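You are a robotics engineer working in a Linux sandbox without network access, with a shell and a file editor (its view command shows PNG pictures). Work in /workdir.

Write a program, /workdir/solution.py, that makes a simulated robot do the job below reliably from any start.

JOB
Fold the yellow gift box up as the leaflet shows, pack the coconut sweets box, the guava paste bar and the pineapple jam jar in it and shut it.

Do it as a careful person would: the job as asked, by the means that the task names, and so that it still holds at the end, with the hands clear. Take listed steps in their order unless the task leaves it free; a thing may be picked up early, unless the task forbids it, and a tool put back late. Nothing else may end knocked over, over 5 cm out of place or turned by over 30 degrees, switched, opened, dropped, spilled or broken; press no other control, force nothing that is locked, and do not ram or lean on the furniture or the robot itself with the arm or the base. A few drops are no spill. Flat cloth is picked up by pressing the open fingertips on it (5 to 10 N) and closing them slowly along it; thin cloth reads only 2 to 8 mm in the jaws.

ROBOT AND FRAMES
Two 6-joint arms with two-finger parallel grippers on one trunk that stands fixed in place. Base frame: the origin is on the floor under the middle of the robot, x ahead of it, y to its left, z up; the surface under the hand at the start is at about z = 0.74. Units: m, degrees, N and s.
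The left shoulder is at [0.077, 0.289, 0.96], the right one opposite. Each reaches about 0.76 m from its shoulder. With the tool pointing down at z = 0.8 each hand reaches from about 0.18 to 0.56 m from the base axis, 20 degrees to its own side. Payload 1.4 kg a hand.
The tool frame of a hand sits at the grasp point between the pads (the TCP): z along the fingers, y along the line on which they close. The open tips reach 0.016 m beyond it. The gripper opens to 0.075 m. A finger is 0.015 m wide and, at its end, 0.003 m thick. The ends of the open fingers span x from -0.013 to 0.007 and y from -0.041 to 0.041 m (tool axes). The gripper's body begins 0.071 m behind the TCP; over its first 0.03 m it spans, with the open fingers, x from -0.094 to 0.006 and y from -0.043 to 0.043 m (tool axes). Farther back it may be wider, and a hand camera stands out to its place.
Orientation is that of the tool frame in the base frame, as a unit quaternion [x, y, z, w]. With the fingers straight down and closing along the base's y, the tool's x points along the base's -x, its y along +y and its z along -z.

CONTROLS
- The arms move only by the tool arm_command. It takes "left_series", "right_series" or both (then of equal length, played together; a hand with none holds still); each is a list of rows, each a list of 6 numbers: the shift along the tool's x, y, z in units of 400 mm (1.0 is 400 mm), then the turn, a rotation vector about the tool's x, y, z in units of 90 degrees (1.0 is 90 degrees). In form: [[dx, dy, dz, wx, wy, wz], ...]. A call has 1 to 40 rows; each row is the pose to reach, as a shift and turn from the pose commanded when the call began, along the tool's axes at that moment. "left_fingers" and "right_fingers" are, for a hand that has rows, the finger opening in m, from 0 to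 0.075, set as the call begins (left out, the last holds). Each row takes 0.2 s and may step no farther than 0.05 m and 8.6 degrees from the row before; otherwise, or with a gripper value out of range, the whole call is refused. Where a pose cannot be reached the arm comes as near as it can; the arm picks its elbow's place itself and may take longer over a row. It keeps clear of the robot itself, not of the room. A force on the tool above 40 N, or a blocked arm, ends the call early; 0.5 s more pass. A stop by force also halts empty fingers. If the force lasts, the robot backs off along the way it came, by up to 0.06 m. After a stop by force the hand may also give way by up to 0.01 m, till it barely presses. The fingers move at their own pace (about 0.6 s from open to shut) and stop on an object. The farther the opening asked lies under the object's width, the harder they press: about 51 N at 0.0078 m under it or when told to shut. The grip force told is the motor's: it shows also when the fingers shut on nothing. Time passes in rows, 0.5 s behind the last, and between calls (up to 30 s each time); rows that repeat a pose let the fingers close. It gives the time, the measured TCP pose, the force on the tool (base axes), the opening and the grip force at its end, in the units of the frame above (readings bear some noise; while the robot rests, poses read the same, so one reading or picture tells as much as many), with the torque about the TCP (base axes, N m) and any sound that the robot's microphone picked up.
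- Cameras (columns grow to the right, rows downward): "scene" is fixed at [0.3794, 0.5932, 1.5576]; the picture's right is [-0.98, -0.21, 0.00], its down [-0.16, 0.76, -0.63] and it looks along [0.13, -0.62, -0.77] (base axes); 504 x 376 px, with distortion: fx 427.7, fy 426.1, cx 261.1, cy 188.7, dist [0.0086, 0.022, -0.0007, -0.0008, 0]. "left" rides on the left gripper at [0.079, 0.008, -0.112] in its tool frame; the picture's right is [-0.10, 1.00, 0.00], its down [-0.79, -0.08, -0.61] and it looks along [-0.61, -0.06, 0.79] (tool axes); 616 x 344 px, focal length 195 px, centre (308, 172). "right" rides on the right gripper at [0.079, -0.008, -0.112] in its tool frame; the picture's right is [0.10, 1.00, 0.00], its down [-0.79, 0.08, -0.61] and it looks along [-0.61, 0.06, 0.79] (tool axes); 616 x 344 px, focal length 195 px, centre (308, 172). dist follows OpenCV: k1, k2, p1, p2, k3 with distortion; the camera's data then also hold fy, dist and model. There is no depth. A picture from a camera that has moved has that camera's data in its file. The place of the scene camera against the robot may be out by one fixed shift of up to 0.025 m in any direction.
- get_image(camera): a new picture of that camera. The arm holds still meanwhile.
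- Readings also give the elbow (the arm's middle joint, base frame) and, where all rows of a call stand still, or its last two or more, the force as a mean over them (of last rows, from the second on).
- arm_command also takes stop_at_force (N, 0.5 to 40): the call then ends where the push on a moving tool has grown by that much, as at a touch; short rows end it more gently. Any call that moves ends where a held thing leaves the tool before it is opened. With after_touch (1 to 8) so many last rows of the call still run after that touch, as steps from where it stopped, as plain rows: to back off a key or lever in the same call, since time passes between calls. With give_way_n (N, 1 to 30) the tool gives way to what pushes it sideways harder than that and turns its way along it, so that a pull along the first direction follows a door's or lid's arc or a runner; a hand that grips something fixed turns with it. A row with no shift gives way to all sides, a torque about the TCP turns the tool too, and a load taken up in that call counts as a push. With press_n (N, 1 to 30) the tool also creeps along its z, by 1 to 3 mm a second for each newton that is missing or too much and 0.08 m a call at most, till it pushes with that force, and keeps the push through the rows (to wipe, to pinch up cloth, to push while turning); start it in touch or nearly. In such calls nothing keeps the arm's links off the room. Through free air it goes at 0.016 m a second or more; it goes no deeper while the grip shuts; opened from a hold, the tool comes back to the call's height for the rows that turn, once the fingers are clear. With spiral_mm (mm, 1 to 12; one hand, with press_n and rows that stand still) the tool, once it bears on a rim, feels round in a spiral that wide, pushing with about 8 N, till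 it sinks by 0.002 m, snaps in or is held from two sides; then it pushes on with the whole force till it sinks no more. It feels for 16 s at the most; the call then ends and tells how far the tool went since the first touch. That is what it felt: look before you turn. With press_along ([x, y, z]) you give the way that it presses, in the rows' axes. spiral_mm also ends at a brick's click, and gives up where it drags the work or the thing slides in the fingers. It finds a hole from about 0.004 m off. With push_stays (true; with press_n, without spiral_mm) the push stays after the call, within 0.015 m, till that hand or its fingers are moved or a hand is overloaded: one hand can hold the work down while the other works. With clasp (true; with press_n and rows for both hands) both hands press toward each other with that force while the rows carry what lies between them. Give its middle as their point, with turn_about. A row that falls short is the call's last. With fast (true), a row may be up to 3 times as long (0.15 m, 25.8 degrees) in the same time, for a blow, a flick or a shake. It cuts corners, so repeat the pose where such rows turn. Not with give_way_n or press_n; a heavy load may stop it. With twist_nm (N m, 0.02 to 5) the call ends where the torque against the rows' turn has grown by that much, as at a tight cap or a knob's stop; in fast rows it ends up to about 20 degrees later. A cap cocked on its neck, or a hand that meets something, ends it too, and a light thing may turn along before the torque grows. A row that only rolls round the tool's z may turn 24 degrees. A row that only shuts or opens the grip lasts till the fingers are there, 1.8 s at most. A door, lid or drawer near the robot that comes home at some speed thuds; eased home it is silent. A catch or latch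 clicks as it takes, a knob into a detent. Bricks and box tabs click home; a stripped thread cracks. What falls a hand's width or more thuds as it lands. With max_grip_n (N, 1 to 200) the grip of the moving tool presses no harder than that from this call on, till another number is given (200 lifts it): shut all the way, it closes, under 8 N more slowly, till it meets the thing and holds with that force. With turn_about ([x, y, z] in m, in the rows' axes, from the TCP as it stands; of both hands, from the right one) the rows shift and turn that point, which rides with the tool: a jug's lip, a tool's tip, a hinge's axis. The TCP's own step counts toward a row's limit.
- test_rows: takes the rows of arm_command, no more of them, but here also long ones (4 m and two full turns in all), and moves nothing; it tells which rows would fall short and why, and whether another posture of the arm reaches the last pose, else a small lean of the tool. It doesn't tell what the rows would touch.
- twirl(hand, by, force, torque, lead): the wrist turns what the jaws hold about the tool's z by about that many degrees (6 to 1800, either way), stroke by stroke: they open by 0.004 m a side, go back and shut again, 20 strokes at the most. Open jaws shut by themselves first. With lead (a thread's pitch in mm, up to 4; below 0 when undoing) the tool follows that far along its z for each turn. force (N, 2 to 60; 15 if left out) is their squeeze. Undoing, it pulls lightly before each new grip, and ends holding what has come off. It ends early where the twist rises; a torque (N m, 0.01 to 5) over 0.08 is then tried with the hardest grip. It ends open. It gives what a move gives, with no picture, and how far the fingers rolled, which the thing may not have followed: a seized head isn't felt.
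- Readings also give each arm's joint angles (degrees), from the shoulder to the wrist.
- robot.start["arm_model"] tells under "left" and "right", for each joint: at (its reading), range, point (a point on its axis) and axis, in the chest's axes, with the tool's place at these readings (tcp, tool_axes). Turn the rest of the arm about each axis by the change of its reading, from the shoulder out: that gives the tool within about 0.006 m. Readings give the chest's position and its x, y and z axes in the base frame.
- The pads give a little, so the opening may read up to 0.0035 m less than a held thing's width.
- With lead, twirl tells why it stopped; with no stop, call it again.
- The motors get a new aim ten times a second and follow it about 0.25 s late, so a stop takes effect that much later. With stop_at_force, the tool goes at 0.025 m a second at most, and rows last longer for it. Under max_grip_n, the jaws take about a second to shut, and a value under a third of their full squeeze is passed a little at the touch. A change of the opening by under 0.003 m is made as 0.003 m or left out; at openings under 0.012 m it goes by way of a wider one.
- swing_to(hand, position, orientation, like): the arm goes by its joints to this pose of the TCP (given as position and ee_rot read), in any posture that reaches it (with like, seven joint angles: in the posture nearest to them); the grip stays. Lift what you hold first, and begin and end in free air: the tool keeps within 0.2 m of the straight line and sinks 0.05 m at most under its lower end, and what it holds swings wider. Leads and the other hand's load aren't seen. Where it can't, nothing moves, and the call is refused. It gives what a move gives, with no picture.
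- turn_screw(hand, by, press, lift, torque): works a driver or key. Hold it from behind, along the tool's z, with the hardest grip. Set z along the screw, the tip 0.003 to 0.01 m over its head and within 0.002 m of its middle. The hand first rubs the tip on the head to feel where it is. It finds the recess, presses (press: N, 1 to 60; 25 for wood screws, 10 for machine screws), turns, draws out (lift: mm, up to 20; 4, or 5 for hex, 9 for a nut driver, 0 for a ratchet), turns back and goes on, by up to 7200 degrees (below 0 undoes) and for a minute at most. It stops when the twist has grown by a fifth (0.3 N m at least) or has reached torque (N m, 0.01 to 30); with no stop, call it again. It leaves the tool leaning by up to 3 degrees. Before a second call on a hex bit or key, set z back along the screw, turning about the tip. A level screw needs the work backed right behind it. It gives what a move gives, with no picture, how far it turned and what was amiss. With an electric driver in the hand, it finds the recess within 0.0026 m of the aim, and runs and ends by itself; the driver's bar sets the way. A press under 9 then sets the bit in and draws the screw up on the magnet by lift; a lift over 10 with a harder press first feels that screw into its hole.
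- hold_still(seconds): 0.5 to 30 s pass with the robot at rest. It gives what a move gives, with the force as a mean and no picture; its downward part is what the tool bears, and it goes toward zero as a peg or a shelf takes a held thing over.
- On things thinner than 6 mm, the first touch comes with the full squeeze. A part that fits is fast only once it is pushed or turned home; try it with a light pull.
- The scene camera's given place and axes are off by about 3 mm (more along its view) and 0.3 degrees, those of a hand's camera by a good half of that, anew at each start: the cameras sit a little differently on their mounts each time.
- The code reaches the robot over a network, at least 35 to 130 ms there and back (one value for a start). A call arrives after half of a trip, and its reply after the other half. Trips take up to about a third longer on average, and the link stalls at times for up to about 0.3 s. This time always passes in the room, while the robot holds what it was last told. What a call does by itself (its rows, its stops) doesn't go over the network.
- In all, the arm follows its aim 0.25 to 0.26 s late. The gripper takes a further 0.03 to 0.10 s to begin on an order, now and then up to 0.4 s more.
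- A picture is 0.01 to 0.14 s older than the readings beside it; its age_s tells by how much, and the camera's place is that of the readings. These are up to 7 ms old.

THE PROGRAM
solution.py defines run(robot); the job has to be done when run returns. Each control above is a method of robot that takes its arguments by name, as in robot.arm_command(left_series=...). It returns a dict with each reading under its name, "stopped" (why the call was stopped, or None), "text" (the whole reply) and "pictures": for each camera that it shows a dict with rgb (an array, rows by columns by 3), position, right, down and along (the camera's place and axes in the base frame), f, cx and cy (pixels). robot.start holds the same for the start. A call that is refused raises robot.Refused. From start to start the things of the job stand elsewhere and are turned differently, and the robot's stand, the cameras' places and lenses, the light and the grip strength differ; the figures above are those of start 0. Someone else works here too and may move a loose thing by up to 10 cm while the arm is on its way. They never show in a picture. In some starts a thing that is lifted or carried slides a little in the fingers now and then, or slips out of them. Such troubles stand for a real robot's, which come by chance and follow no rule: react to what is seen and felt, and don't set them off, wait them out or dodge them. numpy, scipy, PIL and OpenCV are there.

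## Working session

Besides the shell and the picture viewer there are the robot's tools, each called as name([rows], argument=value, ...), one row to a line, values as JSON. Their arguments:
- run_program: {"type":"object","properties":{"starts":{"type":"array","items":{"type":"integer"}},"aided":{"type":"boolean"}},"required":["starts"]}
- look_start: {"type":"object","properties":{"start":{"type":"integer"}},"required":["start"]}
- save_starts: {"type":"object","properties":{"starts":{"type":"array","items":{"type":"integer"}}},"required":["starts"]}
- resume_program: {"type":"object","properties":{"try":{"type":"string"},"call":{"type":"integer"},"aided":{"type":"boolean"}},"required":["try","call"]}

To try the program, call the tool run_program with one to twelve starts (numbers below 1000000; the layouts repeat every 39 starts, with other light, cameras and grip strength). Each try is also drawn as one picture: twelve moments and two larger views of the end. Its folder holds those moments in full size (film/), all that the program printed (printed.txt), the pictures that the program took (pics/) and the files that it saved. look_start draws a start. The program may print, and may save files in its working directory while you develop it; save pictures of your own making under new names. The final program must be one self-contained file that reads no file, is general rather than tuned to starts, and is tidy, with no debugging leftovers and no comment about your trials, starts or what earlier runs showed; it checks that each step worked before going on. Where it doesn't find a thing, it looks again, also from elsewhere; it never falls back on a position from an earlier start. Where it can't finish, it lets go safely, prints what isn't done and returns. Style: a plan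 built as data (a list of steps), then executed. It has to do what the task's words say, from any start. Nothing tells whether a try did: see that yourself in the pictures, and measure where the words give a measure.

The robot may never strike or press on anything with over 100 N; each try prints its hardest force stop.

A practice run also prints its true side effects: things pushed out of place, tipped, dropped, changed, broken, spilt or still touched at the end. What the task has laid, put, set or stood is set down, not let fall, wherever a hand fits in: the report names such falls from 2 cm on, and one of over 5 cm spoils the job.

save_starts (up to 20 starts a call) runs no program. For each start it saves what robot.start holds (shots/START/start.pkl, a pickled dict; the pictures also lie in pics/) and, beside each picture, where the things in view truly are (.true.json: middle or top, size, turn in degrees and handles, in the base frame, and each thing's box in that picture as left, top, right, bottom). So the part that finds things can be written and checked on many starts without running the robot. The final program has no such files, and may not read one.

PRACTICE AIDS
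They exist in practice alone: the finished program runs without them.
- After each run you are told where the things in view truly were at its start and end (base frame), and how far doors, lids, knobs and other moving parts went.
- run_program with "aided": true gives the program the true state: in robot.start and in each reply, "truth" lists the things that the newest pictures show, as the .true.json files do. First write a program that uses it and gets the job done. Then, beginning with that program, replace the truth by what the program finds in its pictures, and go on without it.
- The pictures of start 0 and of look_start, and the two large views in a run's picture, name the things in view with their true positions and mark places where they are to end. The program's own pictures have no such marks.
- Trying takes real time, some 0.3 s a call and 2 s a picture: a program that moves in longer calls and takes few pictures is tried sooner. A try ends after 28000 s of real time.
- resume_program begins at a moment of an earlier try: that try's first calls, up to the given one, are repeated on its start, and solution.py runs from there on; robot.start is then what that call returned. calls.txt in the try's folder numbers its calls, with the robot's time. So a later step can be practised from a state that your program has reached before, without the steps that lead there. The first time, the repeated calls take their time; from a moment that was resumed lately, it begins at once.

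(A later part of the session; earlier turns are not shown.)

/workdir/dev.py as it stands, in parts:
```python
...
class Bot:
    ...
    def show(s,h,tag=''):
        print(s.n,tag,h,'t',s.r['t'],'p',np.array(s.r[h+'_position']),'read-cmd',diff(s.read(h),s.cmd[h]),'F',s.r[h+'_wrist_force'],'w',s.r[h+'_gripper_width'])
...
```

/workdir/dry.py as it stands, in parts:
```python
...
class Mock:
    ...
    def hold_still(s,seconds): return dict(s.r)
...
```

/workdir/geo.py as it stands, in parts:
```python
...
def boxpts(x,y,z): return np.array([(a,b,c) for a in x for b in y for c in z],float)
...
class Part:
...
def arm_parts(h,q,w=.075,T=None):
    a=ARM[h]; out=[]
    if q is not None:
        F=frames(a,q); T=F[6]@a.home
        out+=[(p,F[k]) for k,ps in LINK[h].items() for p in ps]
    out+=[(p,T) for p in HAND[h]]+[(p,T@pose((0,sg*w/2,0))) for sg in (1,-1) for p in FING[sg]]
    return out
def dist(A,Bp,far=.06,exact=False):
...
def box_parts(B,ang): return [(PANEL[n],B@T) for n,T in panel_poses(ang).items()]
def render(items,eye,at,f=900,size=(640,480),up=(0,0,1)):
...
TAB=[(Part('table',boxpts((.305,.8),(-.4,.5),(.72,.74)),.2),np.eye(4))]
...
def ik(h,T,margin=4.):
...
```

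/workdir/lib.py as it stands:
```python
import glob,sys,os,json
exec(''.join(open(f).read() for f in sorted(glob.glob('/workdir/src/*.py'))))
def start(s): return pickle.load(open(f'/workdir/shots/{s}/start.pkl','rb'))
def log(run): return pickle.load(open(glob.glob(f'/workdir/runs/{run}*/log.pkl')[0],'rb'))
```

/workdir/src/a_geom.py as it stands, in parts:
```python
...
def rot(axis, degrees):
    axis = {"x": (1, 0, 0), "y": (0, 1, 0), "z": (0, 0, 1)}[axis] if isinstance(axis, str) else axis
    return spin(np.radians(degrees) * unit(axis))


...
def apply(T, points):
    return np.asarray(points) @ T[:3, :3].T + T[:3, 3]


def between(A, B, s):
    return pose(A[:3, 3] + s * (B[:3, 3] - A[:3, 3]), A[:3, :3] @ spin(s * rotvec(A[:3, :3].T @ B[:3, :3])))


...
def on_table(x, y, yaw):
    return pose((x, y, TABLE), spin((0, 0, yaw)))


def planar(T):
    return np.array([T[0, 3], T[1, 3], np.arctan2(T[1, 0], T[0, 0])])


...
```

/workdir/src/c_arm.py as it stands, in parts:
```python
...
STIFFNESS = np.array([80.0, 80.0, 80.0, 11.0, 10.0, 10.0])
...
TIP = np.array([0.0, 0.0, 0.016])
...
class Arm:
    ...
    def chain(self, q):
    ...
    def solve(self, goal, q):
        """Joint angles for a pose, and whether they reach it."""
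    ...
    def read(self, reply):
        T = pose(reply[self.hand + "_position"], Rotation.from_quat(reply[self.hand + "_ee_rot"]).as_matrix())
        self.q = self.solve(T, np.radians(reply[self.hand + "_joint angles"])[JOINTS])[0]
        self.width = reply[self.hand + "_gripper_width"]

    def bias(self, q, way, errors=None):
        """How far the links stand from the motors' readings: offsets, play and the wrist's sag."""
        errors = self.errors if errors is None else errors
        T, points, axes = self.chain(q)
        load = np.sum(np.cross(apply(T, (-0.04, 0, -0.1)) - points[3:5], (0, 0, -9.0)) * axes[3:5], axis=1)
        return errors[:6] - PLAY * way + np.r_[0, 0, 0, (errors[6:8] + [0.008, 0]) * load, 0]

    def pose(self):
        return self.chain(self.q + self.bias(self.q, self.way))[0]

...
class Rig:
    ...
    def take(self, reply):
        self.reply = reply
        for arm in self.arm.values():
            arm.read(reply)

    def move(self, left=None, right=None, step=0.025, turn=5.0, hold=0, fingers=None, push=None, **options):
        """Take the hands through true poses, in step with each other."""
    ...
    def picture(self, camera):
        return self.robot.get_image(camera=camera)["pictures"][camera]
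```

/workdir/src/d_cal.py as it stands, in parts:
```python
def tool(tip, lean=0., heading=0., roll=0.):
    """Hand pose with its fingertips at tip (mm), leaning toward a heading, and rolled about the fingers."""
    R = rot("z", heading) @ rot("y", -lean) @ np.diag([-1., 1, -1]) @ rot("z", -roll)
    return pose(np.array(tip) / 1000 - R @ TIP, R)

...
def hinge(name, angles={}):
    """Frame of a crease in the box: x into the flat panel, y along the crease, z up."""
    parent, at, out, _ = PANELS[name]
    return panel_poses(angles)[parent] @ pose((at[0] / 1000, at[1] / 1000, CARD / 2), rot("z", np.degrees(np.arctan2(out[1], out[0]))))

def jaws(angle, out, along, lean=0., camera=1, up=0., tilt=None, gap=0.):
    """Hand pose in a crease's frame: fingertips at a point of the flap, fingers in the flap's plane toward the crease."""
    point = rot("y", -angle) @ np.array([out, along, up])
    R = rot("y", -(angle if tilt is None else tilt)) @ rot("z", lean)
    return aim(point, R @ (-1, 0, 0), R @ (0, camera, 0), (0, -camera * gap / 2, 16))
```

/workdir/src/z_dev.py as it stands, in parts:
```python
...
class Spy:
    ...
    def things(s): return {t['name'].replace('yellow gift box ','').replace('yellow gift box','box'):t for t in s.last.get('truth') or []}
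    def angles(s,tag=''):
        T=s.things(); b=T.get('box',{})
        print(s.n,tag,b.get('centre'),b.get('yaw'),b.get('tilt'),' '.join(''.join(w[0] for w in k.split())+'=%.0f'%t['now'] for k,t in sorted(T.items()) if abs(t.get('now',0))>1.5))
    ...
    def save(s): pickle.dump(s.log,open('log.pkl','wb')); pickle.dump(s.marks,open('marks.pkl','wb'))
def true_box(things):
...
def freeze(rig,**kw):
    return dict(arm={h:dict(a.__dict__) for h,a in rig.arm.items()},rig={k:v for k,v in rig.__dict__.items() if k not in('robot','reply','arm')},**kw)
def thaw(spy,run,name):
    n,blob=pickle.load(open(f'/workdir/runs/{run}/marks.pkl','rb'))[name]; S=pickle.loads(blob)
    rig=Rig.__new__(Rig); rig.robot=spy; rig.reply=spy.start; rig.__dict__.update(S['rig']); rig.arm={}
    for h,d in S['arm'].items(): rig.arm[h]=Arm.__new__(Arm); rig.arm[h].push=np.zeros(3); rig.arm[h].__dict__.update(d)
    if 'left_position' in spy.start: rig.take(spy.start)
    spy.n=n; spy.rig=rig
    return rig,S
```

View /workdir/v/leaf.png

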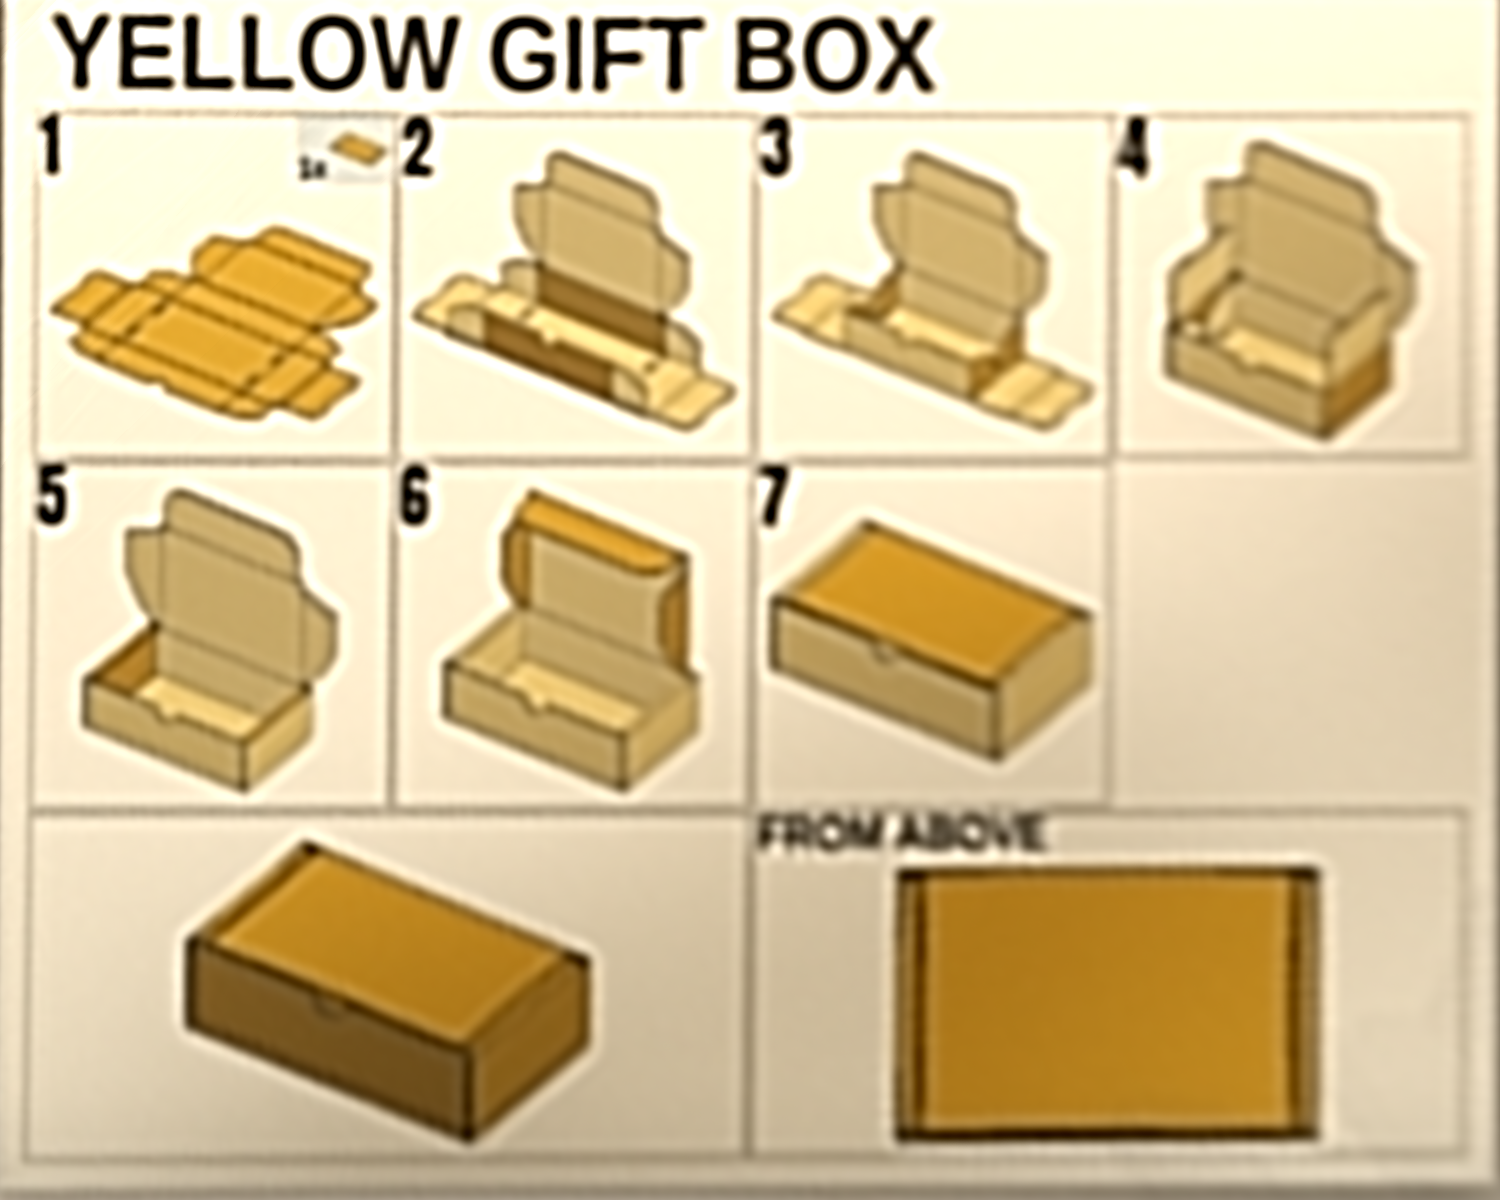

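View /workdir/v/blank.png

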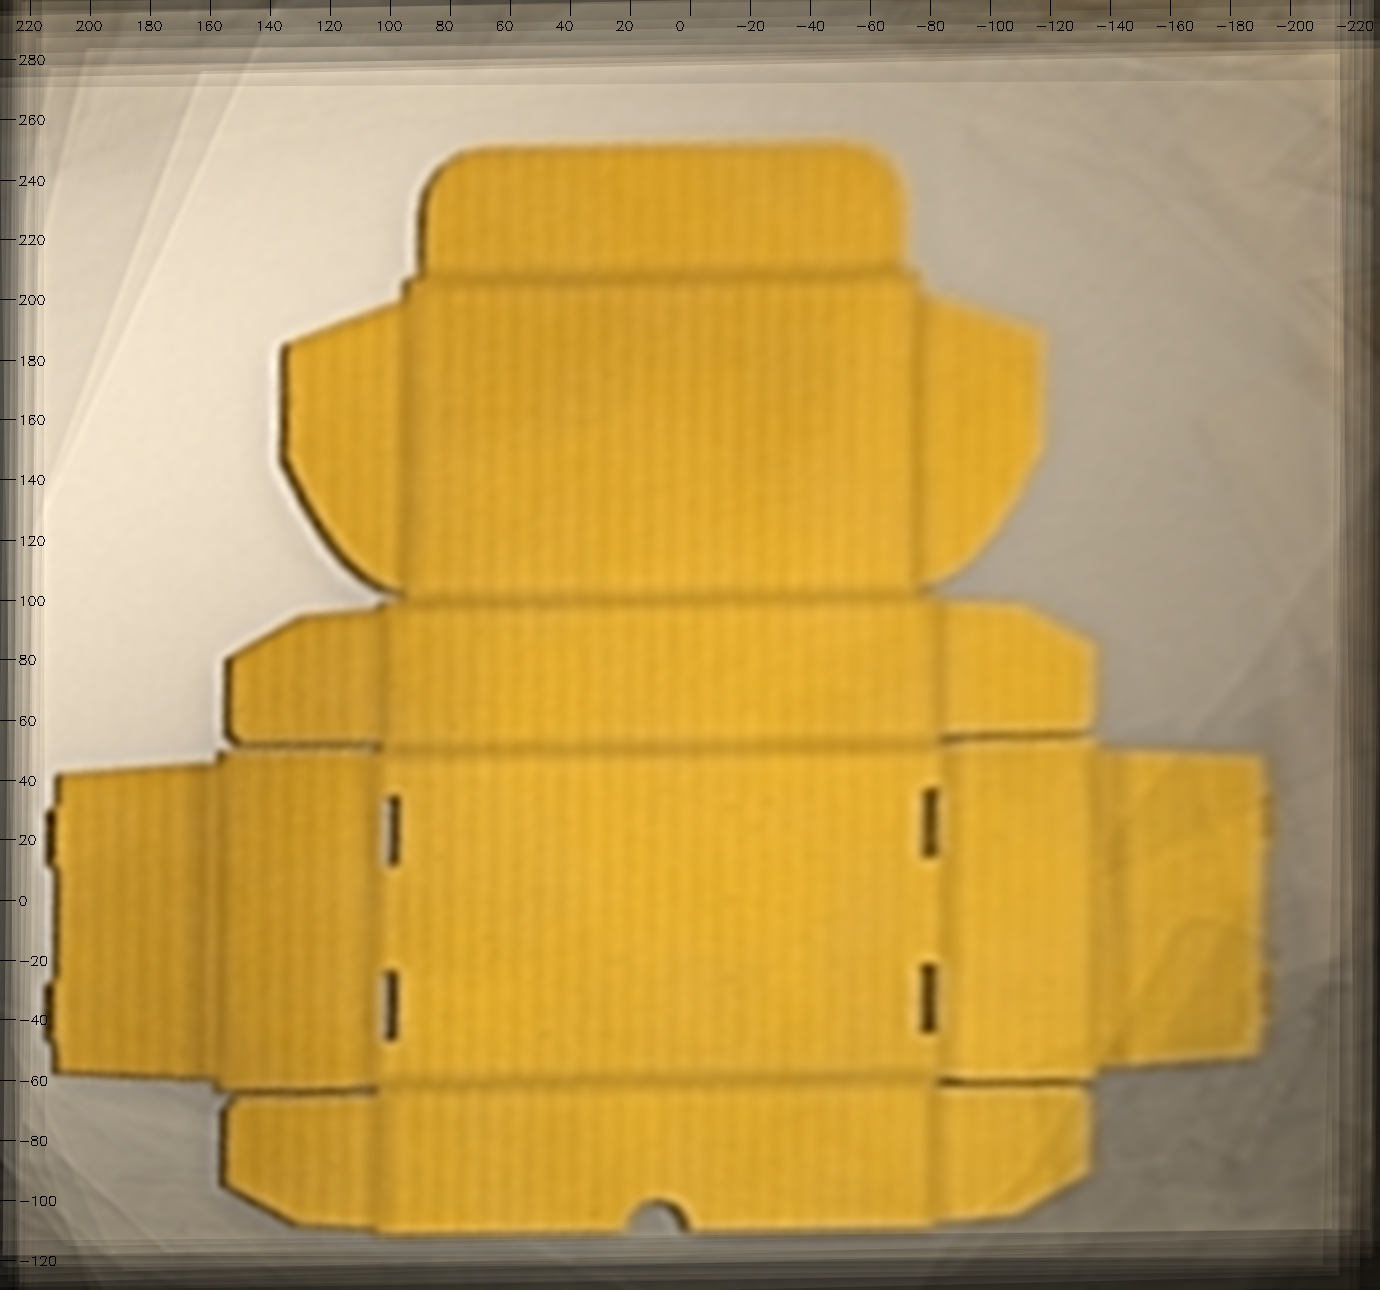

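View /workdir/runs/028_start7/film.png

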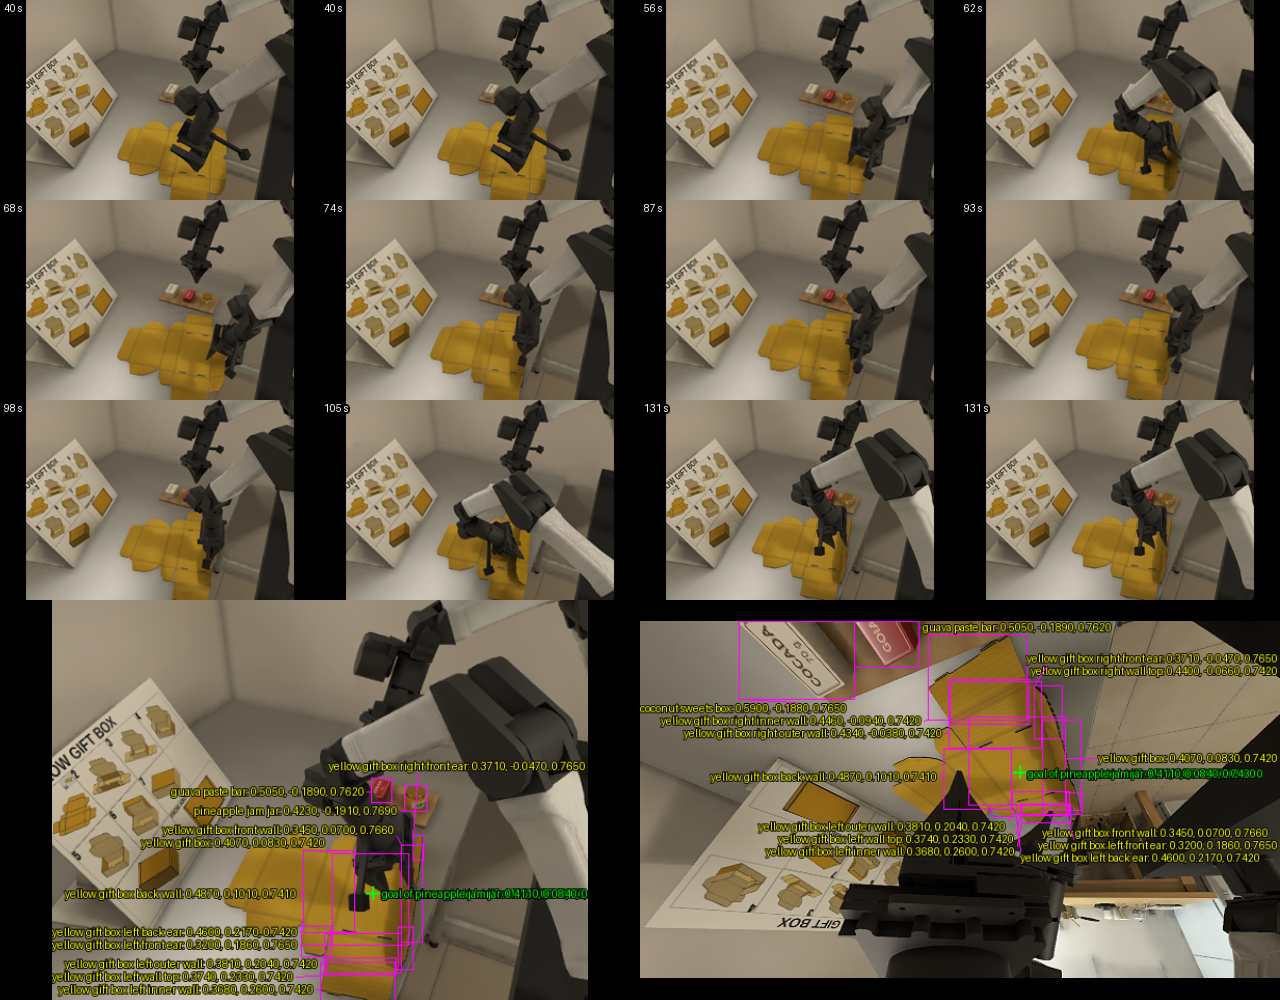

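```bash
cd /workdir
cat > chk.py <<'E'
from geo import *
BODY=[(Part('trunk',boxpts((-.1,.160),(-.42,.42),(.3,.87)),.3),np.eye(4))]
BOARD=[(Part('goods',boxpts((.36,.65),(-.33,-.10),(.74,.79)),.05),np.eye(4))]
def BP(x,y,yaw): return on_table(x/1000,y/1000,np.radians(yaw))
def margin(h,Ts):
    r=[ik(h,T) for T in Ts]; k=int(np.argmin([x[1] for x in r])); return round(r[k][1]),'J%d@%d'%(r[k][2],k)
def lowest(parts): return min(apply(U,p.V)[:,2].min() if p.name!='finger' else 9 for p,U in parts)
def bodyx(parts):
    V=np.concatenate([apply(U,p.P) for p,U in parts]); return V[V[:,2]<.88,0].min(initial=1)
def rate(L=None,R=None,wl=0.,wr=0.,B=None,ang=None,show=None,eye=None):
    P={};s=''
    for h,T,w in (('left',L,wl),('right',R,wr)):
        if T is None: continue
        q,m,j=ik(h,T); P[h]=arm_parts(h,q,w,T); s+='%s m%d J%d low%d bx%d '%(h[0],m,j,(lowest(P[h])-.74)*1000,bodyx(P[h])*1000)
        if ang is not None:
            d=dist([p for p in P[h] if p[0].name!='finger'],box_parts(B,ang),far=.03); s+=('[%d %s-%s] '%(d[0]*1000,d[1],d[2]) if d[1] else '')
    if len(P)==2:
        d=dist(P['left'],P['right'],far=.04); s+=('ARMS %d %s-%s'%(d[0]*1000,d[1],d[2]) if d[1] else '')
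    if show is not None:
        at=B[:3,3]+[0,0,.08]
        show.append(render([(TAB,(200,200,200)),(box_parts(B,ang or {}),(40,190,240))]+[(P[h],(150,110,110) if h=='left' else (110,150,110)) for h in P],at+np.array(eye or (.7,.3,.5)),at,f=620,size=(420,330)))
    return s
def sheet(ims,name='v/a.png',n=3):
    ims=ims+[ims[0]*0]*(-len(ims)%n); cv2.imwrite(name,np.vstack([np.hstack(ims[i:i+n]) for i in range(0,len(ims),n)]))
E
cat > b1.py <<'E'
from chk import *
print(np.degrees(ARM['left'].limits).round(), ARM['left'].points.round(3))
tips=[(250,0,5),(235,0,70),(180,0,130),(100,0,60),(56,0,40),(22,0,25)]
for W,Hh,sg in (('right','left',-1),('left','right',1)):
  for yaw in (50,70,90):
    for x,y in (((400,200),(400,260),(440,200)) if sg<0 else ((400,0),(400,80),(440,40))):
        B=BP(x,y,sg*yaw); o=[]
        for lean,hd in ((50,180),(50,180+sg*25)):
          o.append(max((margin(W,[B@tool(t,lean,hd,r) for t in tips]),r) for r in (90,-90)))
        p=max((margin(Hh,[B@hinge('front')@jaws(a,18,0,0,c) for a in (45,70,90)]),c) for c in (1,-1))
        p2=max((margin(Hh,[B@hinge('front')@jaws(a,18,0,0,c) for a in (90,120,145)]),c) for c in (1,-1))
        print(W,sg*yaw,x,y,o,'pinch',p,'over',p2)
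E
python3 b1.py
```

```text
[[-148.  173.]
 [ -88.  118.]
 [   2.  175.]
 [ -88.   88.]
 [   2.  178.]
 [-118.  118.]] [[0.06  0.3   0.919]
 [0.077 0.289 0.96 ]
 [0.144 0.248 1.212]
 [0.358 0.115 1.234]
 [0.391 0.094 1.16 ]
 [0.358 0.115 1.125]]
right -50 400 200 [((-99, 'J0@0'), 90), ((-57, 'J6@0'), 90)] pinch ((30, 'J3@0'), 1) over ((-10, 'J4@2'), -1)
right -50 400 260 [((-99, 'J0@0'), 90), ((-48, 'J6@0'), 90)] pinch ((39, 'J3@0'), 1) over ((-12, 'J4@2'), 1)
right -50 440 200 [((-99, 'J0@0'), 90), ((-99, 'J0@0'), 90)] pinch ((39, 'J3@0'), 1) over ((-24, 'J4@2'), -1)
right -70 400 200 [((-58, 'J6@1'), 90), ((42, 'J5@0'), -90)] pinch ((43, 'J5@0'), 1) over ((-9, 'J4@2'), 1)
right -70 400 260 [((-58, 'J6@0'), 90), ((43, 'J3@5'), -90)] pinch ((43, 'J5@0'), 1) over ((3, 'J4@2'), 1)
right -70 440 200 [((-58, 'J6@2'), 90), ((42, 'J5@0'), -90)] pinch ((43, 'J5@0'), 1) over ((-31, 'J6@0'), -1)
right -90 400 200 [((41, 'J5@0'), -90), ((40, 'J6@5'), -90)] pinch ((40, 'J4@0'), 1) over ((11, 'J4@2'), 1)
right -90 400 260 [((38, 'J3@5'), -90), ((37, 'J6@5'), -90)] pinch ((28, 'J4@0'), 1) over ((25, 'J4@2'), 1)
right -90 440 200 [((40, 'J5@0'), -90), ((43, 'J6@5'), -90)] pinch ((34, 'J4@0'), 1) over ((2, 'J4@2'), 1)
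left 50 400 0 [((-99, 'J0@0'), 90), ((-59, 'J6@4'), -90)] pinch ((28, 'J3@0'), -1) over ((-99, 'J0@2'), 1)
left 50 400 80 [((-99, 'J0@0'), 90), ((-99, 'J0@0'), 90)] pinch ((36, 'J6@2'), -1) over ((-99, 'J0@1'), 1)
left 50 440 40 [((-99, 'J0@0'), 90), ((-99, 'J0@0'), 90)] pinch ((35, 'J4@2'), -1) over ((-99, 'J0@1'), 1)
left 70 400 0 [((-61, 'J6@5'), -90), ((35, 'J4@1'), 90)] pinch ((42, 'J4@2'), -1) over ((-99, 'J0@2'), 1)
left 70 400 80 [((-44, 'J6@5'), -90), ((16, 'J4@1'), 90)] pinch ((32, 'J4@2'), -1) over ((-99, 'J0@1'), 1)
left 70 440 40 [((-52, 'J6@5'), -90), ((16, 'J4@1'), 90)] pinch ((30, 'J4@2'), -1) over ((-99, 'J0@1'), 1)
left 90 400 0 [((35, 'J4@1'), 90), ((39, 'J5@0'), 90)] pinch ((37, 'J4@2'), -1) over ((-99, 'J0@2'), 1)
left 90 400 80 [((19, 'J4@1'), 90), ((38, 'J5@1'), 90)] pinch ((26, 'J4@2'), -1) over ((-99, 'J0@1'), 1)
left 90 440 40 [((21, 'J4@1'), 90), ((38, 'J5@0'), 90)] pinch ((23, 'J4@2'), -1) over ((-99, 'J0@1'), 1)
```

```bash
cd /workdir && cat >> src/d_cal.py <<'E'

def polar(r, angle, along=0., off=0.):
    """Point (mm) in a crease's frame, on a flap that stands at an angle; off is toward the flap's outer face."""
    return rot("y", -angle) @ np.array([r, along, -off])

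def place(x, y, yaw): return on_table(x / 1000, y / 1000, np.radians(yaw))
def lift(mm): return pose((0, 0, mm / 1000))

def insist(rig, hand, tries=1, most=8.):
    """Push harder by what the hand has fallen short under its load."""
    arm = rig.arm[hand]
    for _ in range(tries):
        T = arm.pose(); miss = apply(arm.goal, TIP) - apply(T, TIP)
        if norm(miss) < .002: return
        _, points, axes = arm.chain(arm.q)
        J = np.cross(axes, apply(T, TIP) - points).T
        push = arm.push + np.linalg.solve(J / STIFFNESS @ J.T + 5e-4 * np.eye(3), miss)
        rig.move(**{hand: arm.goal}, push={hand: push * min(1, most / norm(push))}, hold=1)
E
cat >> src/z_dev.py <<'E'
class Lab:
    def __init__(s,robot,run,name):
        s.spy=Spy(robot); s.rig,s.S=thaw(s.spy,run,name); s.B=s.S['B']
    def see(s,tag='',cam='scene'):
        s.rig.picture(cam); s.spy.angles(tag)
        try: s.B=true_box(s.spy.last['truth'])
        except KeyError: print('no box')
        return s.B
    def tip(s,h,B=None): return (apply(inv(s.B if B is None else B)@s.rig.arm[h].pose(),TIP)*1000).round().astype(int).tolist()
    def err(s,h): a=s.rig.arm[h]; return (inv(s.B)[:3,:3]@(apply(a.pose(),TIP)-apply(a.goal,TIP))*1000).round().astype(int).tolist()
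    def rep(s,tag='',*hands): s.spy.angles(str(tag)+''.join(' %s%s e%s w%.0f'%(h[0],s.tip(h),s.err(h),s.rig.arm[h].width*1000) for h in hands).replace(', ',','))
    def now(s,name,default=0): return s.spy.things().get(name,{}).get('now',default)
    def mark(s,name,**kw): s.spy.mark(name,freeze(s.rig,B=s.B,**kw))
    def wait(s,t): s.rig.take(s.spy.hold_still(seconds=t))
Z0=(0,0,0)
E
cat > e17.py <<'E'
def run(robot):
    X=Lab(robot,'028_start7','pinch'); rig=X.rig; L,R=rig.arm['left'],rig.arm['right']
    try:
        B=X.B=place(392,92,15)
        J=lambda B,a,r=22,al=-30,le=-15,c=-1: B@hinge('front')@jaws(a,r,al,le,c)
        rig.move(left=[J(B,a) for a in (70,85,100)],push={'left':(0,0,-2)}); X.rep('bent')
        B2=place(400,230,-15)
        rig.move(left=J(B,75),push={'left':(0,0,-1)}); rig.move(left=J(B2,75),right=tool((380,-150,900),20,30))
        rig.move(left=J(B2,50),push={'left':Z0}); rig.move(fingers={'left':.04},hold=2); rig.move(left=J(B2,60,90))
        rig.move(left=J(B2,90,110,0,0,-1)); rig.move(left=B2@tool((-56,0,110),0,0,0)); rig.move(left=J(B2,90,110,0,0,1))
        B=X.see('regrasp'); print(planar(B)); a=X.now('front wall',50)
        P=lambda B,a,r=18: J(B,a,r,25,0,1)
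        rig.move(left=[P(B,a+15,75),P(B,a+10,45),P(B,a+10)]); rig.move(fingers={'left':0},hold=4,max_grip_n=30); X.rep('pinch','left')
        B3=place(410,260,-90)
        rig.move(left=[P(between(B,B3,s),a+10) for s in (.25,.5,.75,1)]); B=X.see('turned'); print(planar(B))
        X.mark('turned',a=a)
        H=B3@hinge('back')
        W=lambda p,lean=55: H@tool(p,lean,180,-90)
        rig.move(left=lift(25)@P(B3,a-10),right=W((230,0,60)),fingers={'right':0}); X.see('lifted')
        rig.move(left=lift(40)@P(B3,a-20)); X.see('lifted',cam='right')
    finally: X.spy.save()
E
./mk e17.py && python3 dry.py 028 41
```

```text
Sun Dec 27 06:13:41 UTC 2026Traceback (most recent call last):
  File "/workdir/dry.py", line 32, in <module>
    with contextlib.redirect_stdout(io.StringIO()): runpy.run_path('/workdir/solution.py')['run'](Mock(st))
                                                    ~~~~~~~~~~~~~~~~~~~~~~~~~~~~~~~~~~~~~~~~~~~~~^^^^^^^^^^
  File "/workdir/solution.py", line 437, in run
    rig.move(left=[P(B,a+15,75),P(B,a+10,45),P(B,a+10)]); rig.move(fingers={'left':0},hold=4,max_grip_n=30); X.rep('pinch','left')
    ~~~~~~~~^^^^^^^^^^^^^^^^^^^^^^^^^^^^^^^^^^^^^^^^^^^^
  File "/workdir/solution.py", line 252, in move
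    plans[h] = arm.motor_path(p, np.linspace(before, arm.push, len(p) + 1)[1:])
               ~~~~~~~~~~~~~~^^^^^^^^^^^^^^^^^^^^^^^^^^^^^^^^^^^^^^^^^^^^^^^^^^
  File "/workdir/solution.py", line 217, in motor_path
    raise Trouble(f"the {self.hand} arm can't reach {np.round(goal[:3, 3], 3)} {np.degrees(aim).round()}")
<run_path>.Trouble: the left arm can't reach [0.334 0.127 0.843] [ 30.   8. 132.  31.  98. 121.]
```

```bash
cd /workdir && python3 - <<'E'
s=open('src/z_dev.py').read()
s=s.replace("""    def see(s,tag='',cam='scene'):
""","""    def see(s,tag='',cam='scene',expect=None):
        if hasattr(s.spy.robot,'cmd'):
            if expect is not None: s.B=expect
            return s.B
""")
s=s.replace("def now(s,name,default=0): return s.spy","def now(s,name,default=0): return default if hasattr(s.spy.robot,'cmd') else s.spy")
open('src/z_dev.py','w').write(s)
s=open('e17.py').read()
s=s.replace("X.see('regrasp')","X.see('regrasp',expect=B2)").replace("X.see('turned')","X.see('turned',expect=B3)").replace("place(400,230,-15)","place(400,250,-20)")
open('e17.py','w').write(s)
E
./mk e17.py && python3 dry.py 028 41
```

```text
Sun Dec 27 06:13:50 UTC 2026Traceback (most recent call last):
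  File "/workdir/dry.py", line 32, in <module>
    with contextlib.redirect_stdout(io.StringIO()): runpy.run_path('/workdir/solution.py')['run'](Mock(st))
                                                    ~~~~~~~~~~~~~~~~~~~~~~~~~~~~~~~~~~~~~~~~~~~~~^^^^^^^^^^
  File "/workdir/solution.py", line 435, in run
    rig.move(left=J(B,75),push={'left':(0,0,-1)}); rig.move(left=J(B2,75),right=tool((380,-150,900),20,30))
                                                   ~~~~~~~~^^^^^^^^^^^^^^^^^^^^^^^^^^^^^^^^^^^^^^^^^^^^^^^^
  File "/workdir/solution.py", line 252, in move
    plans[h] = arm.motor_path(p, np.linspace(before, arm.push, len(p) + 1)[1:])
               ~~~~~~~~~~~~~~^^^^^^^^^^^^^^^^^^^^^^^^^^^^^^^^^^^^^^^^^^^^^^^^^^
  File "/workdir/solution.py", line 217, in motor_path
    raise Trouble(f"the {self.hand} arm can't reach {np.round(goal[:3, 3], 3)} {np.degrees(aim).round()}")
<run_path>.Trouble: the left arm can't reach [0.349 0.305 0.778] [  -5.   15.  142.   17.   70. -118.]
```

```bash
cd /workdir && sed -i 's/place(400,250,-20)/place(400,190,-10)/' e17.py && ./mk e17.py && python3 dry.py 028 41 2>&1 | tail -8 | cut -c1-200
```

```text
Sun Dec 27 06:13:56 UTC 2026
dry ok
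```

resume_program(try="028_start7", call=41, aided=true)

```text
start 7: the program ran to its end; ended at 107 s after 14 calls; force stops 0; side effects: none; picture: runs/030_start7/film.png
truly, at the start (base frame, m): yellow gift box middle [0.481, 0.098, 0.741], turned -84.0 degrees; coconut sweets box middle [0.59, -0.188, 0.765], turned -86.0 degrees; yellow gift box inside top [0.485, 0.099, 0.743], turned -84.0 degrees; guava paste bar middle [0.505, -0.188, 0.762], turned -86.0 degrees; pineapple jam jar middle [0.423, -0.189, 0.769], turned -89.0 degrees; yellow gift box front wall middle [0.399, 0.09, 0.741], turned to 0.0 degrees (shut 90.0, open 0.0); yellow gift box left front ear middle [0.389, 0.209, 0.741], turned to -0.0 degrees (shut 90.0, open 0.0); yellow gift box right front ear middle [0.412, -0.029, 0.741], turned to -0.0 degrees (shut 90.0, open 0.0); yellow gift box left outer wall middle [0.469, 0.222, 0.741], turned to -0.0 degrees (shut 90.0, open 0.0); yellow gift box left wall top middle [0.466, 0.25, 0.741], turned to 0.0 degrees (shut 90.0, open 0.0); sweets board middle [0.505, -0.188, 0.745], turned -89.0 degrees; yellow gift box left inner wall middle [0.463, 0.278, 0.741], turned to 0.0 degrees (shut 90.0, open 0.0); yellow gift box right inner wall middle [0.498, -0.082, 0.741], turned to 0.0 degrees (shut 90.0, open 0.0); yellow gift box right outer wall middle [0.493, -0.025, 0.741], turned to -0.0 degrees (shut 90.0, open 0.0); yellow gift box right wall top middle [0.496, -0.054, 0.741], turned to 0.0 degrees (shut 90.0, open 0.0); yellow gift box back wall middle [0.563, 0.106, 0.741], turned to -0.0 degrees (shut 90.0, open 0.0)
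truly, at the end (base frame, m): yellow gift box middle [0.461, 0.187, 0.742], turned -110.0 degrees; coconut sweets box middle [0.59, -0.188, 0.765], turned -86.0 degrees; yellow gift box inside top [0.465, 0.186, 0.743], turned -110.0 degrees; guava paste bar middle [0.505, -0.188, 0.762], turned -86.0 degrees; pineapple jam jar middle [0.423, -0.189, 0.769], turned -89.0 degrees; yellow gift box left front ear middle [0.431, 0.326, 0.757], turned to -0.8 degrees (shut 90.0, open 0.0); yellow gift box right inner wall middle [0.399, 0.017, 0.742], turned to -0.0 degrees (shut 90.0, open 0.0); yellow gift box right wall top middle [0.409, 0.044, 0.742], turned to -0.0 degrees (shut 90.0, open 0.0); yellow gift box left outer wall middle [0.503, 0.304, 0.742], turned to 0.0 degrees (shut 90.0, open 0.0); yellow gift box right outer wall middle [0.419, 0.071, 0.742], turned to 0.0 degrees (shut 90.0, open 0.0); yellow gift box left wall top middle [0.513, 0.331, 0.742], turned to 0.0 degrees (shut 90.0, open 0.0); yellow gift box front wall middle [0.389, 0.213, 0.758], turned to 39.4 degrees (shut 90.0, open 0.0); yellow gift box right back ear middle [0.496, 0.048, 0.742], turned to 0.0 degrees (shut 90.0, open 0.0); yellow gift box left inner wall middle [0.523, 0.358, 0.742], turned to 0.0 degrees (shut 90.0, open 0.0); yellow gift box right front ear middle [0.349, 0.101, 0.757], turned to 0.0 degrees (shut 90.0, open 0.0); sweets board middle [0.505, -0.188, 0.745], turned -89.0 degrees
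truly, parts that move: yellow gift box front wall turns from 90 (shut) to 0 (open) degrees: 0 at the start, 0 to 94.2 on the way, 39.4 at the end; yellow gift box left front ear turns from 90 (shut) to 0 (open) degrees: -0 at the start, -0.8 to -0 on the way, -0.8 at the end; yellow gift box right front ear turns from 90 (shut) to 0 (open) degrees: -0 at the start, -0 to -0 on the way, 0 at the end; yellow gift box left outer wall turns from 90 (shut) to 0 (open) degrees: -0 at the start, -0 to 0.1 on the way, 0 at the end; yellow gift box left wall top turns from 90 (shut) to 0 (open) degrees: 0 at the start, 0 to 0 on the way, 0 at the end; yellow gift box left inner wall turns from 90 (shut) to 0 (open) degrees: 0 at the start, 0 to 0 on the way, 0 at the end; yellow gift box right inner wall turns from 90 (shut) to 0 (open) degrees: 0 at the start, 0 to 0 on the way, -0 at the end; yellow gift box right outer wall turns from 90 (shut) to 0 (open) degrees: -0 at the start, -0 to 0.1 on the way, 0 at the end
42 bent [0.417, 0.092, 0.741] -73.0 0 fw=94
[ 0.4     0.19   -0.1745]
52 pinch l[-66,-25,15] e[-1,0,-2] w0 [0.44, 0.174, 0.742] -99.0 0 fw=46
[ 0.41    0.26   -1.5708]
MARK turned 53
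```

```bash
cd /workdir && sed -i "s/hasattr(s.spy.robot,'cmd')/type(s.spy.robot).__name__=='Mock'/" src/z_dev.py && ./mk e17.py && python3 dry.py 028 41 2>&1 | tail -8 | cut -c1-200
```

```text
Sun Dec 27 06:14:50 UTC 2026
dry ok
```

resume_program(try="028_start7", call=41, aided=true)

```text
start 7: the program ran to its end; ended at 108 s after 18 calls; force stops 1, the hardest at 40 N; side effects: sweets box front is still touched; picture: runs/031_start7/film.png
truly, at the start (base frame, m): yellow gift box middle [0.481, 0.098, 0.741], turned -84.0 degrees; coconut sweets box middle [0.59, -0.188, 0.765], turned -86.0 degrees; yellow gift box inside top [0.485, 0.099, 0.743], turned -84.0 degrees; guava paste bar middle [0.505, -0.188, 0.762], turned -86.0 degrees; pineapple jam jar middle [0.423, -0.189, 0.769], turned -89.0 degrees; yellow gift box front wall middle [0.399, 0.09, 0.741], turned to 0.0 degrees (shut 90.0, open 0.0); yellow gift box left front ear middle [0.389, 0.209, 0.741], turned to -0.0 degrees (shut 90.0, open 0.0); yellow gift box right front ear middle [0.412, -0.029, 0.741], turned to -0.0 degrees (shut 90.0, open 0.0); yellow gift box left outer wall middle [0.469, 0.222, 0.741], turned to -0.0 degrees (shut 90.0, open 0.0); yellow gift box left wall top middle [0.466, 0.25, 0.741], turned to 0.0 degrees (shut 90.0, open 0.0); sweets board middle [0.505, -0.188, 0.745], turned -89.0 degrees; yellow gift box left inner wall middle [0.463, 0.278, 0.741], turned to 0.0 degrees (shut 90.0, open 0.0); yellow gift box right inner wall middle [0.498, -0.082, 0.741], turned to 0.0 degrees (shut 90.0, open 0.0); yellow gift box right outer wall middle [0.493, -0.025, 0.741], turned to -0.0 degrees (shut 90.0, open 0.0); yellow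 gift box right wall top middle [0.496, -0.054, 0.741], turned to 0.0 degrees (shut 90.0, open 0.0); yellow gift box back wall middle [0.563, 0.106, 0.741], turned to -0.0 degrees (shut 90.0, open 0.0)
truly, at the end (base frame, m): yellow gift box middle [0.412, 0.262, 0.775], turned -180.0 degrees; coconut sweets box middle [0.59, -0.188, 0.765], turned -86.0 degrees; yellow gift box inside top [0.412, 0.258, 0.776], turned -180.0 degrees; guava paste bar middle [0.505, -0.188, 0.762], turned -86.0 degrees; pineapple jam jar middle [0.423, -0.189, 0.769], turned -89.0 degrees; yellow gift box front wall middle [0.411, 0.341, 0.787], turned to 27.0 degrees (shut 90.0, open 0.0); yellow gift box tuck flap middle [0.412, 0.023, 0.773], turned to -0.0 degrees (shut 90.0, open 0.0); yellow gift box right front ear middle [0.292, 0.34, 0.783], turned to -0.0 degrees (shut 90.0, open 0.0); yellow gift box right outer wall middle [0.288, 0.262, 0.771], turned to 0.9 degrees (shut 90.0, open 0.0); yellow gift box left front ear middle [0.531, 0.34, 0.79], turned to 0.0 degrees (shut 90.0, open 0.0); yellow gift box lid middle [0.412, 0.1, 0.773], turned to 0.1 degrees (shut 90.0, open 0.0); yellow gift box right wall top middle [0.259, 0.262, 0.771], turned to -0.0 degrees (shut 90.0, open 0.0); yellow gift box left outer wall middle [0.536, 0.262, 0.779], turned to 0.1 degrees (shut 90.0, open 0.0); yellow gift box back wall middle [0.412, 0.18, 0.774], turned to 0.2 degrees (shut 90.0, open 0.0); yellow gift box right lid wing middle [0.306, 0.098, 0.77], turned to 1.0 degrees (shut 90.0, open 0.0); yellow gift box left lid wing middle [0.517, 0.098, 0.777], turned to 0.5 degrees (shut 90.0, open 0.0)
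truly, parts that move: yellow gift box front wall turns from 90 (shut) to 0 (open) degrees: 0 at the start, 0 to 94.2 on the way, 27 at the end; yellow gift box left front ear turns from 90 (shut) to 0 (open) degrees: -0 at the start, -0 to -0 on the way, 0 at the end; yellow gift box right front ear turns from 90 (shut) to 0 (open) degrees: -0 at the start, -0 to -0 on the way, -0 at the end; yellow gift box left outer wall turns from 90 (shut) to 0 (open) degrees: -0 at the start, -0 to 0.1 on the way, 0.1 at the end; yellow gift box left wall top turns from 90 (shut) to 0 (open) degrees: 0 at the start, 0 to 0 on the way, 0 at the end; yellow gift box left inner wall turns from 90 (shut) to 0 (open) degrees: 0 at the start, 0 to 0 on the way, 0 at the end; yellow gift box right inner wall turns from 90 (shut) to 0 (open) degrees: 0 at the start, 0 to 0 on the way, 0 at the end; yellow gift box right outer wall turns from 90 (shut) to 0 (open) degrees: -0 at the start, -0 to 1.1 on the way, 0.9 at the end
42 bent [0.417, 0.092, 0.741] -73.0 0 fw=94
51 regrasp [0.419, 0.181, 0.742] -100.0 0 fw=46
[ 0.4191  0.1808 -0.1761]
  ! 52 stopped in row 10 (left hand): the force on the tool passed its limit at 40 N (the readings are from after the stop); the commanded pose is now the measured one ['ol passed its limit at 40 N (the readings are from after the stop); the commanded pose is now the measured one']
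53 pinch l[-71,-26,18] e[9,0,7] w2 [0.419, 0.18, 0.742] -100.0 0 fw=56
55 turned [0.414, 0.255, 0.743] -179.0 1 fw=55
[ 0.4142  0.2548 -1.5533]
MARK turned 55
57 lifted [0.412, 0.262, 0.759] 180.0 4 fw=33
59 lifted [0.412, 0.263, 0.773] -180.0 2 fw=27
```

View /workdir/runs/031_start7/film.png

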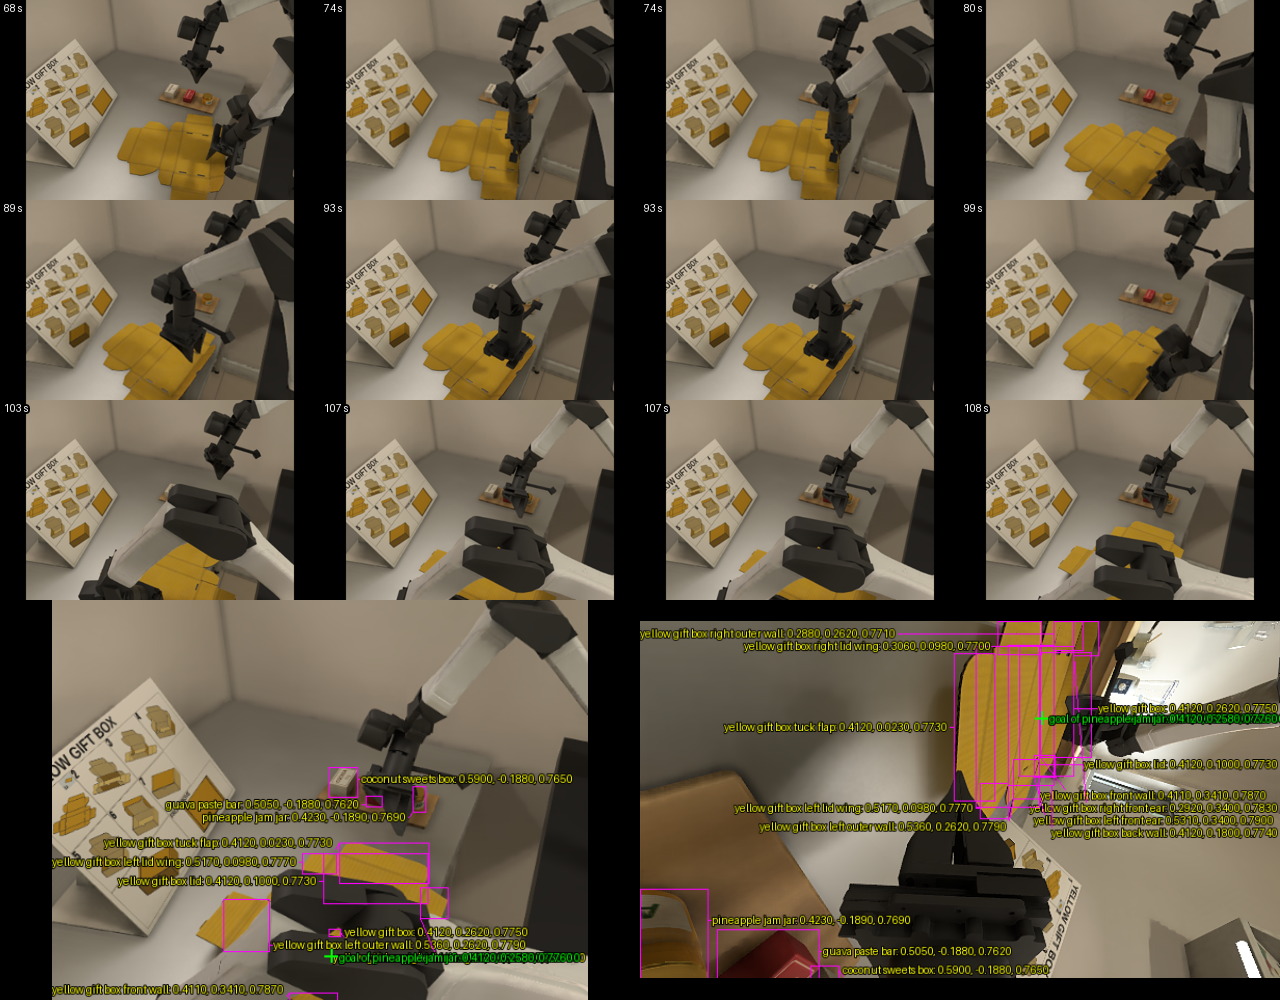

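```bash
cd /workdir && cat > b2.py <<'E'
from chk import *
for e in log('031'):
    if e['n'] in (52,53):
        r=e['r']; print(r['left_joint angles'],r['left_wrist_force'],r['left_ft_torque'],r['left_position'],r['left_gripper_width'])
        a=ARM['left']; a.errors=e['arm']['left']['errors']; a.read(r); T=a.pose(); P=arm_parts('left',a.q+a.bias(a.q,a.way),r['left_gripper_width'])
        print([(p.name,(apply(U,p.V).min(0)*1000).round().tolist()) for p,U in P])
E
python3 b2.py | cut -c1-700
```

```text
[20.2, 16.2, 0.0, 161.6, -29.9, 95.0, 95.5] [-3.1, 1.2, 6.1] [0.07, 0.18, 0.03] [0.328, 0.1703, 0.7671] 0.0398
[('j6', [210.0, 197.0, 858.0]), ('j5', [260.0, 174.0, 898.0]), ('j45', [175.0, 185.0, 901.0]), ('fore', [171.0, 215.0, 969.0]), ('upper', [48.0, 236.0, 951.0]), ('body', [248.0, 165.0, 790.0]), ('motor', [242.0, 194.0, 822.0]), ('stick', [238.0, 100.0, 860.0]), ('camera', [224.0, 81.0, 842.0]), ('finger', [290.0, 168.0, 740.0]), ('finger', [278.0, 171.0, 767.0]), ('finger', [264.0, 173.0, 776.0]), ('finger', [333.0, 161.0, 762.0]), ('finger', [326.0, 163.0, 793.0]), ('finger', [317.0, 164.0, 805.0])]
[20.2, 15.9, 0.0, 161.4, -31.6, 95.2, 95.8] [0.2, 1.2, 1.4] [-0.18, -0.07, 0.0] [0.3365, 0.1683, 0.7735] 0.0023
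[('j6', [212.0, 197.0, 860.0]), ('j5', [262.0, 175.0, 902.0]), ('j45', [176.0, 185.0, 906.0]), ('fore', [169.0, 215.0, 969.0]), ('upper', [48.0, 237.0, 951.0]), ('body', [254.0, 164.0, 793.0]), ('motor', [247.0, 193.0, 825.0]), ('stick', [243.0, 99.0, 864.0]), ('camera', [229.0, 80.0, 846.0]), ('finger', [314.0, 163.0, 757.0]), ('finger', [302.0, 166.0, 782.0]), ('finger', [287.0, 168.0, 790.0]), ('finger', [325.0, 162.0, 759.0]), ('finger', [318.0, 164.0, 789.0]), ('finger', [308.0, 165.0, 801.0])]
```

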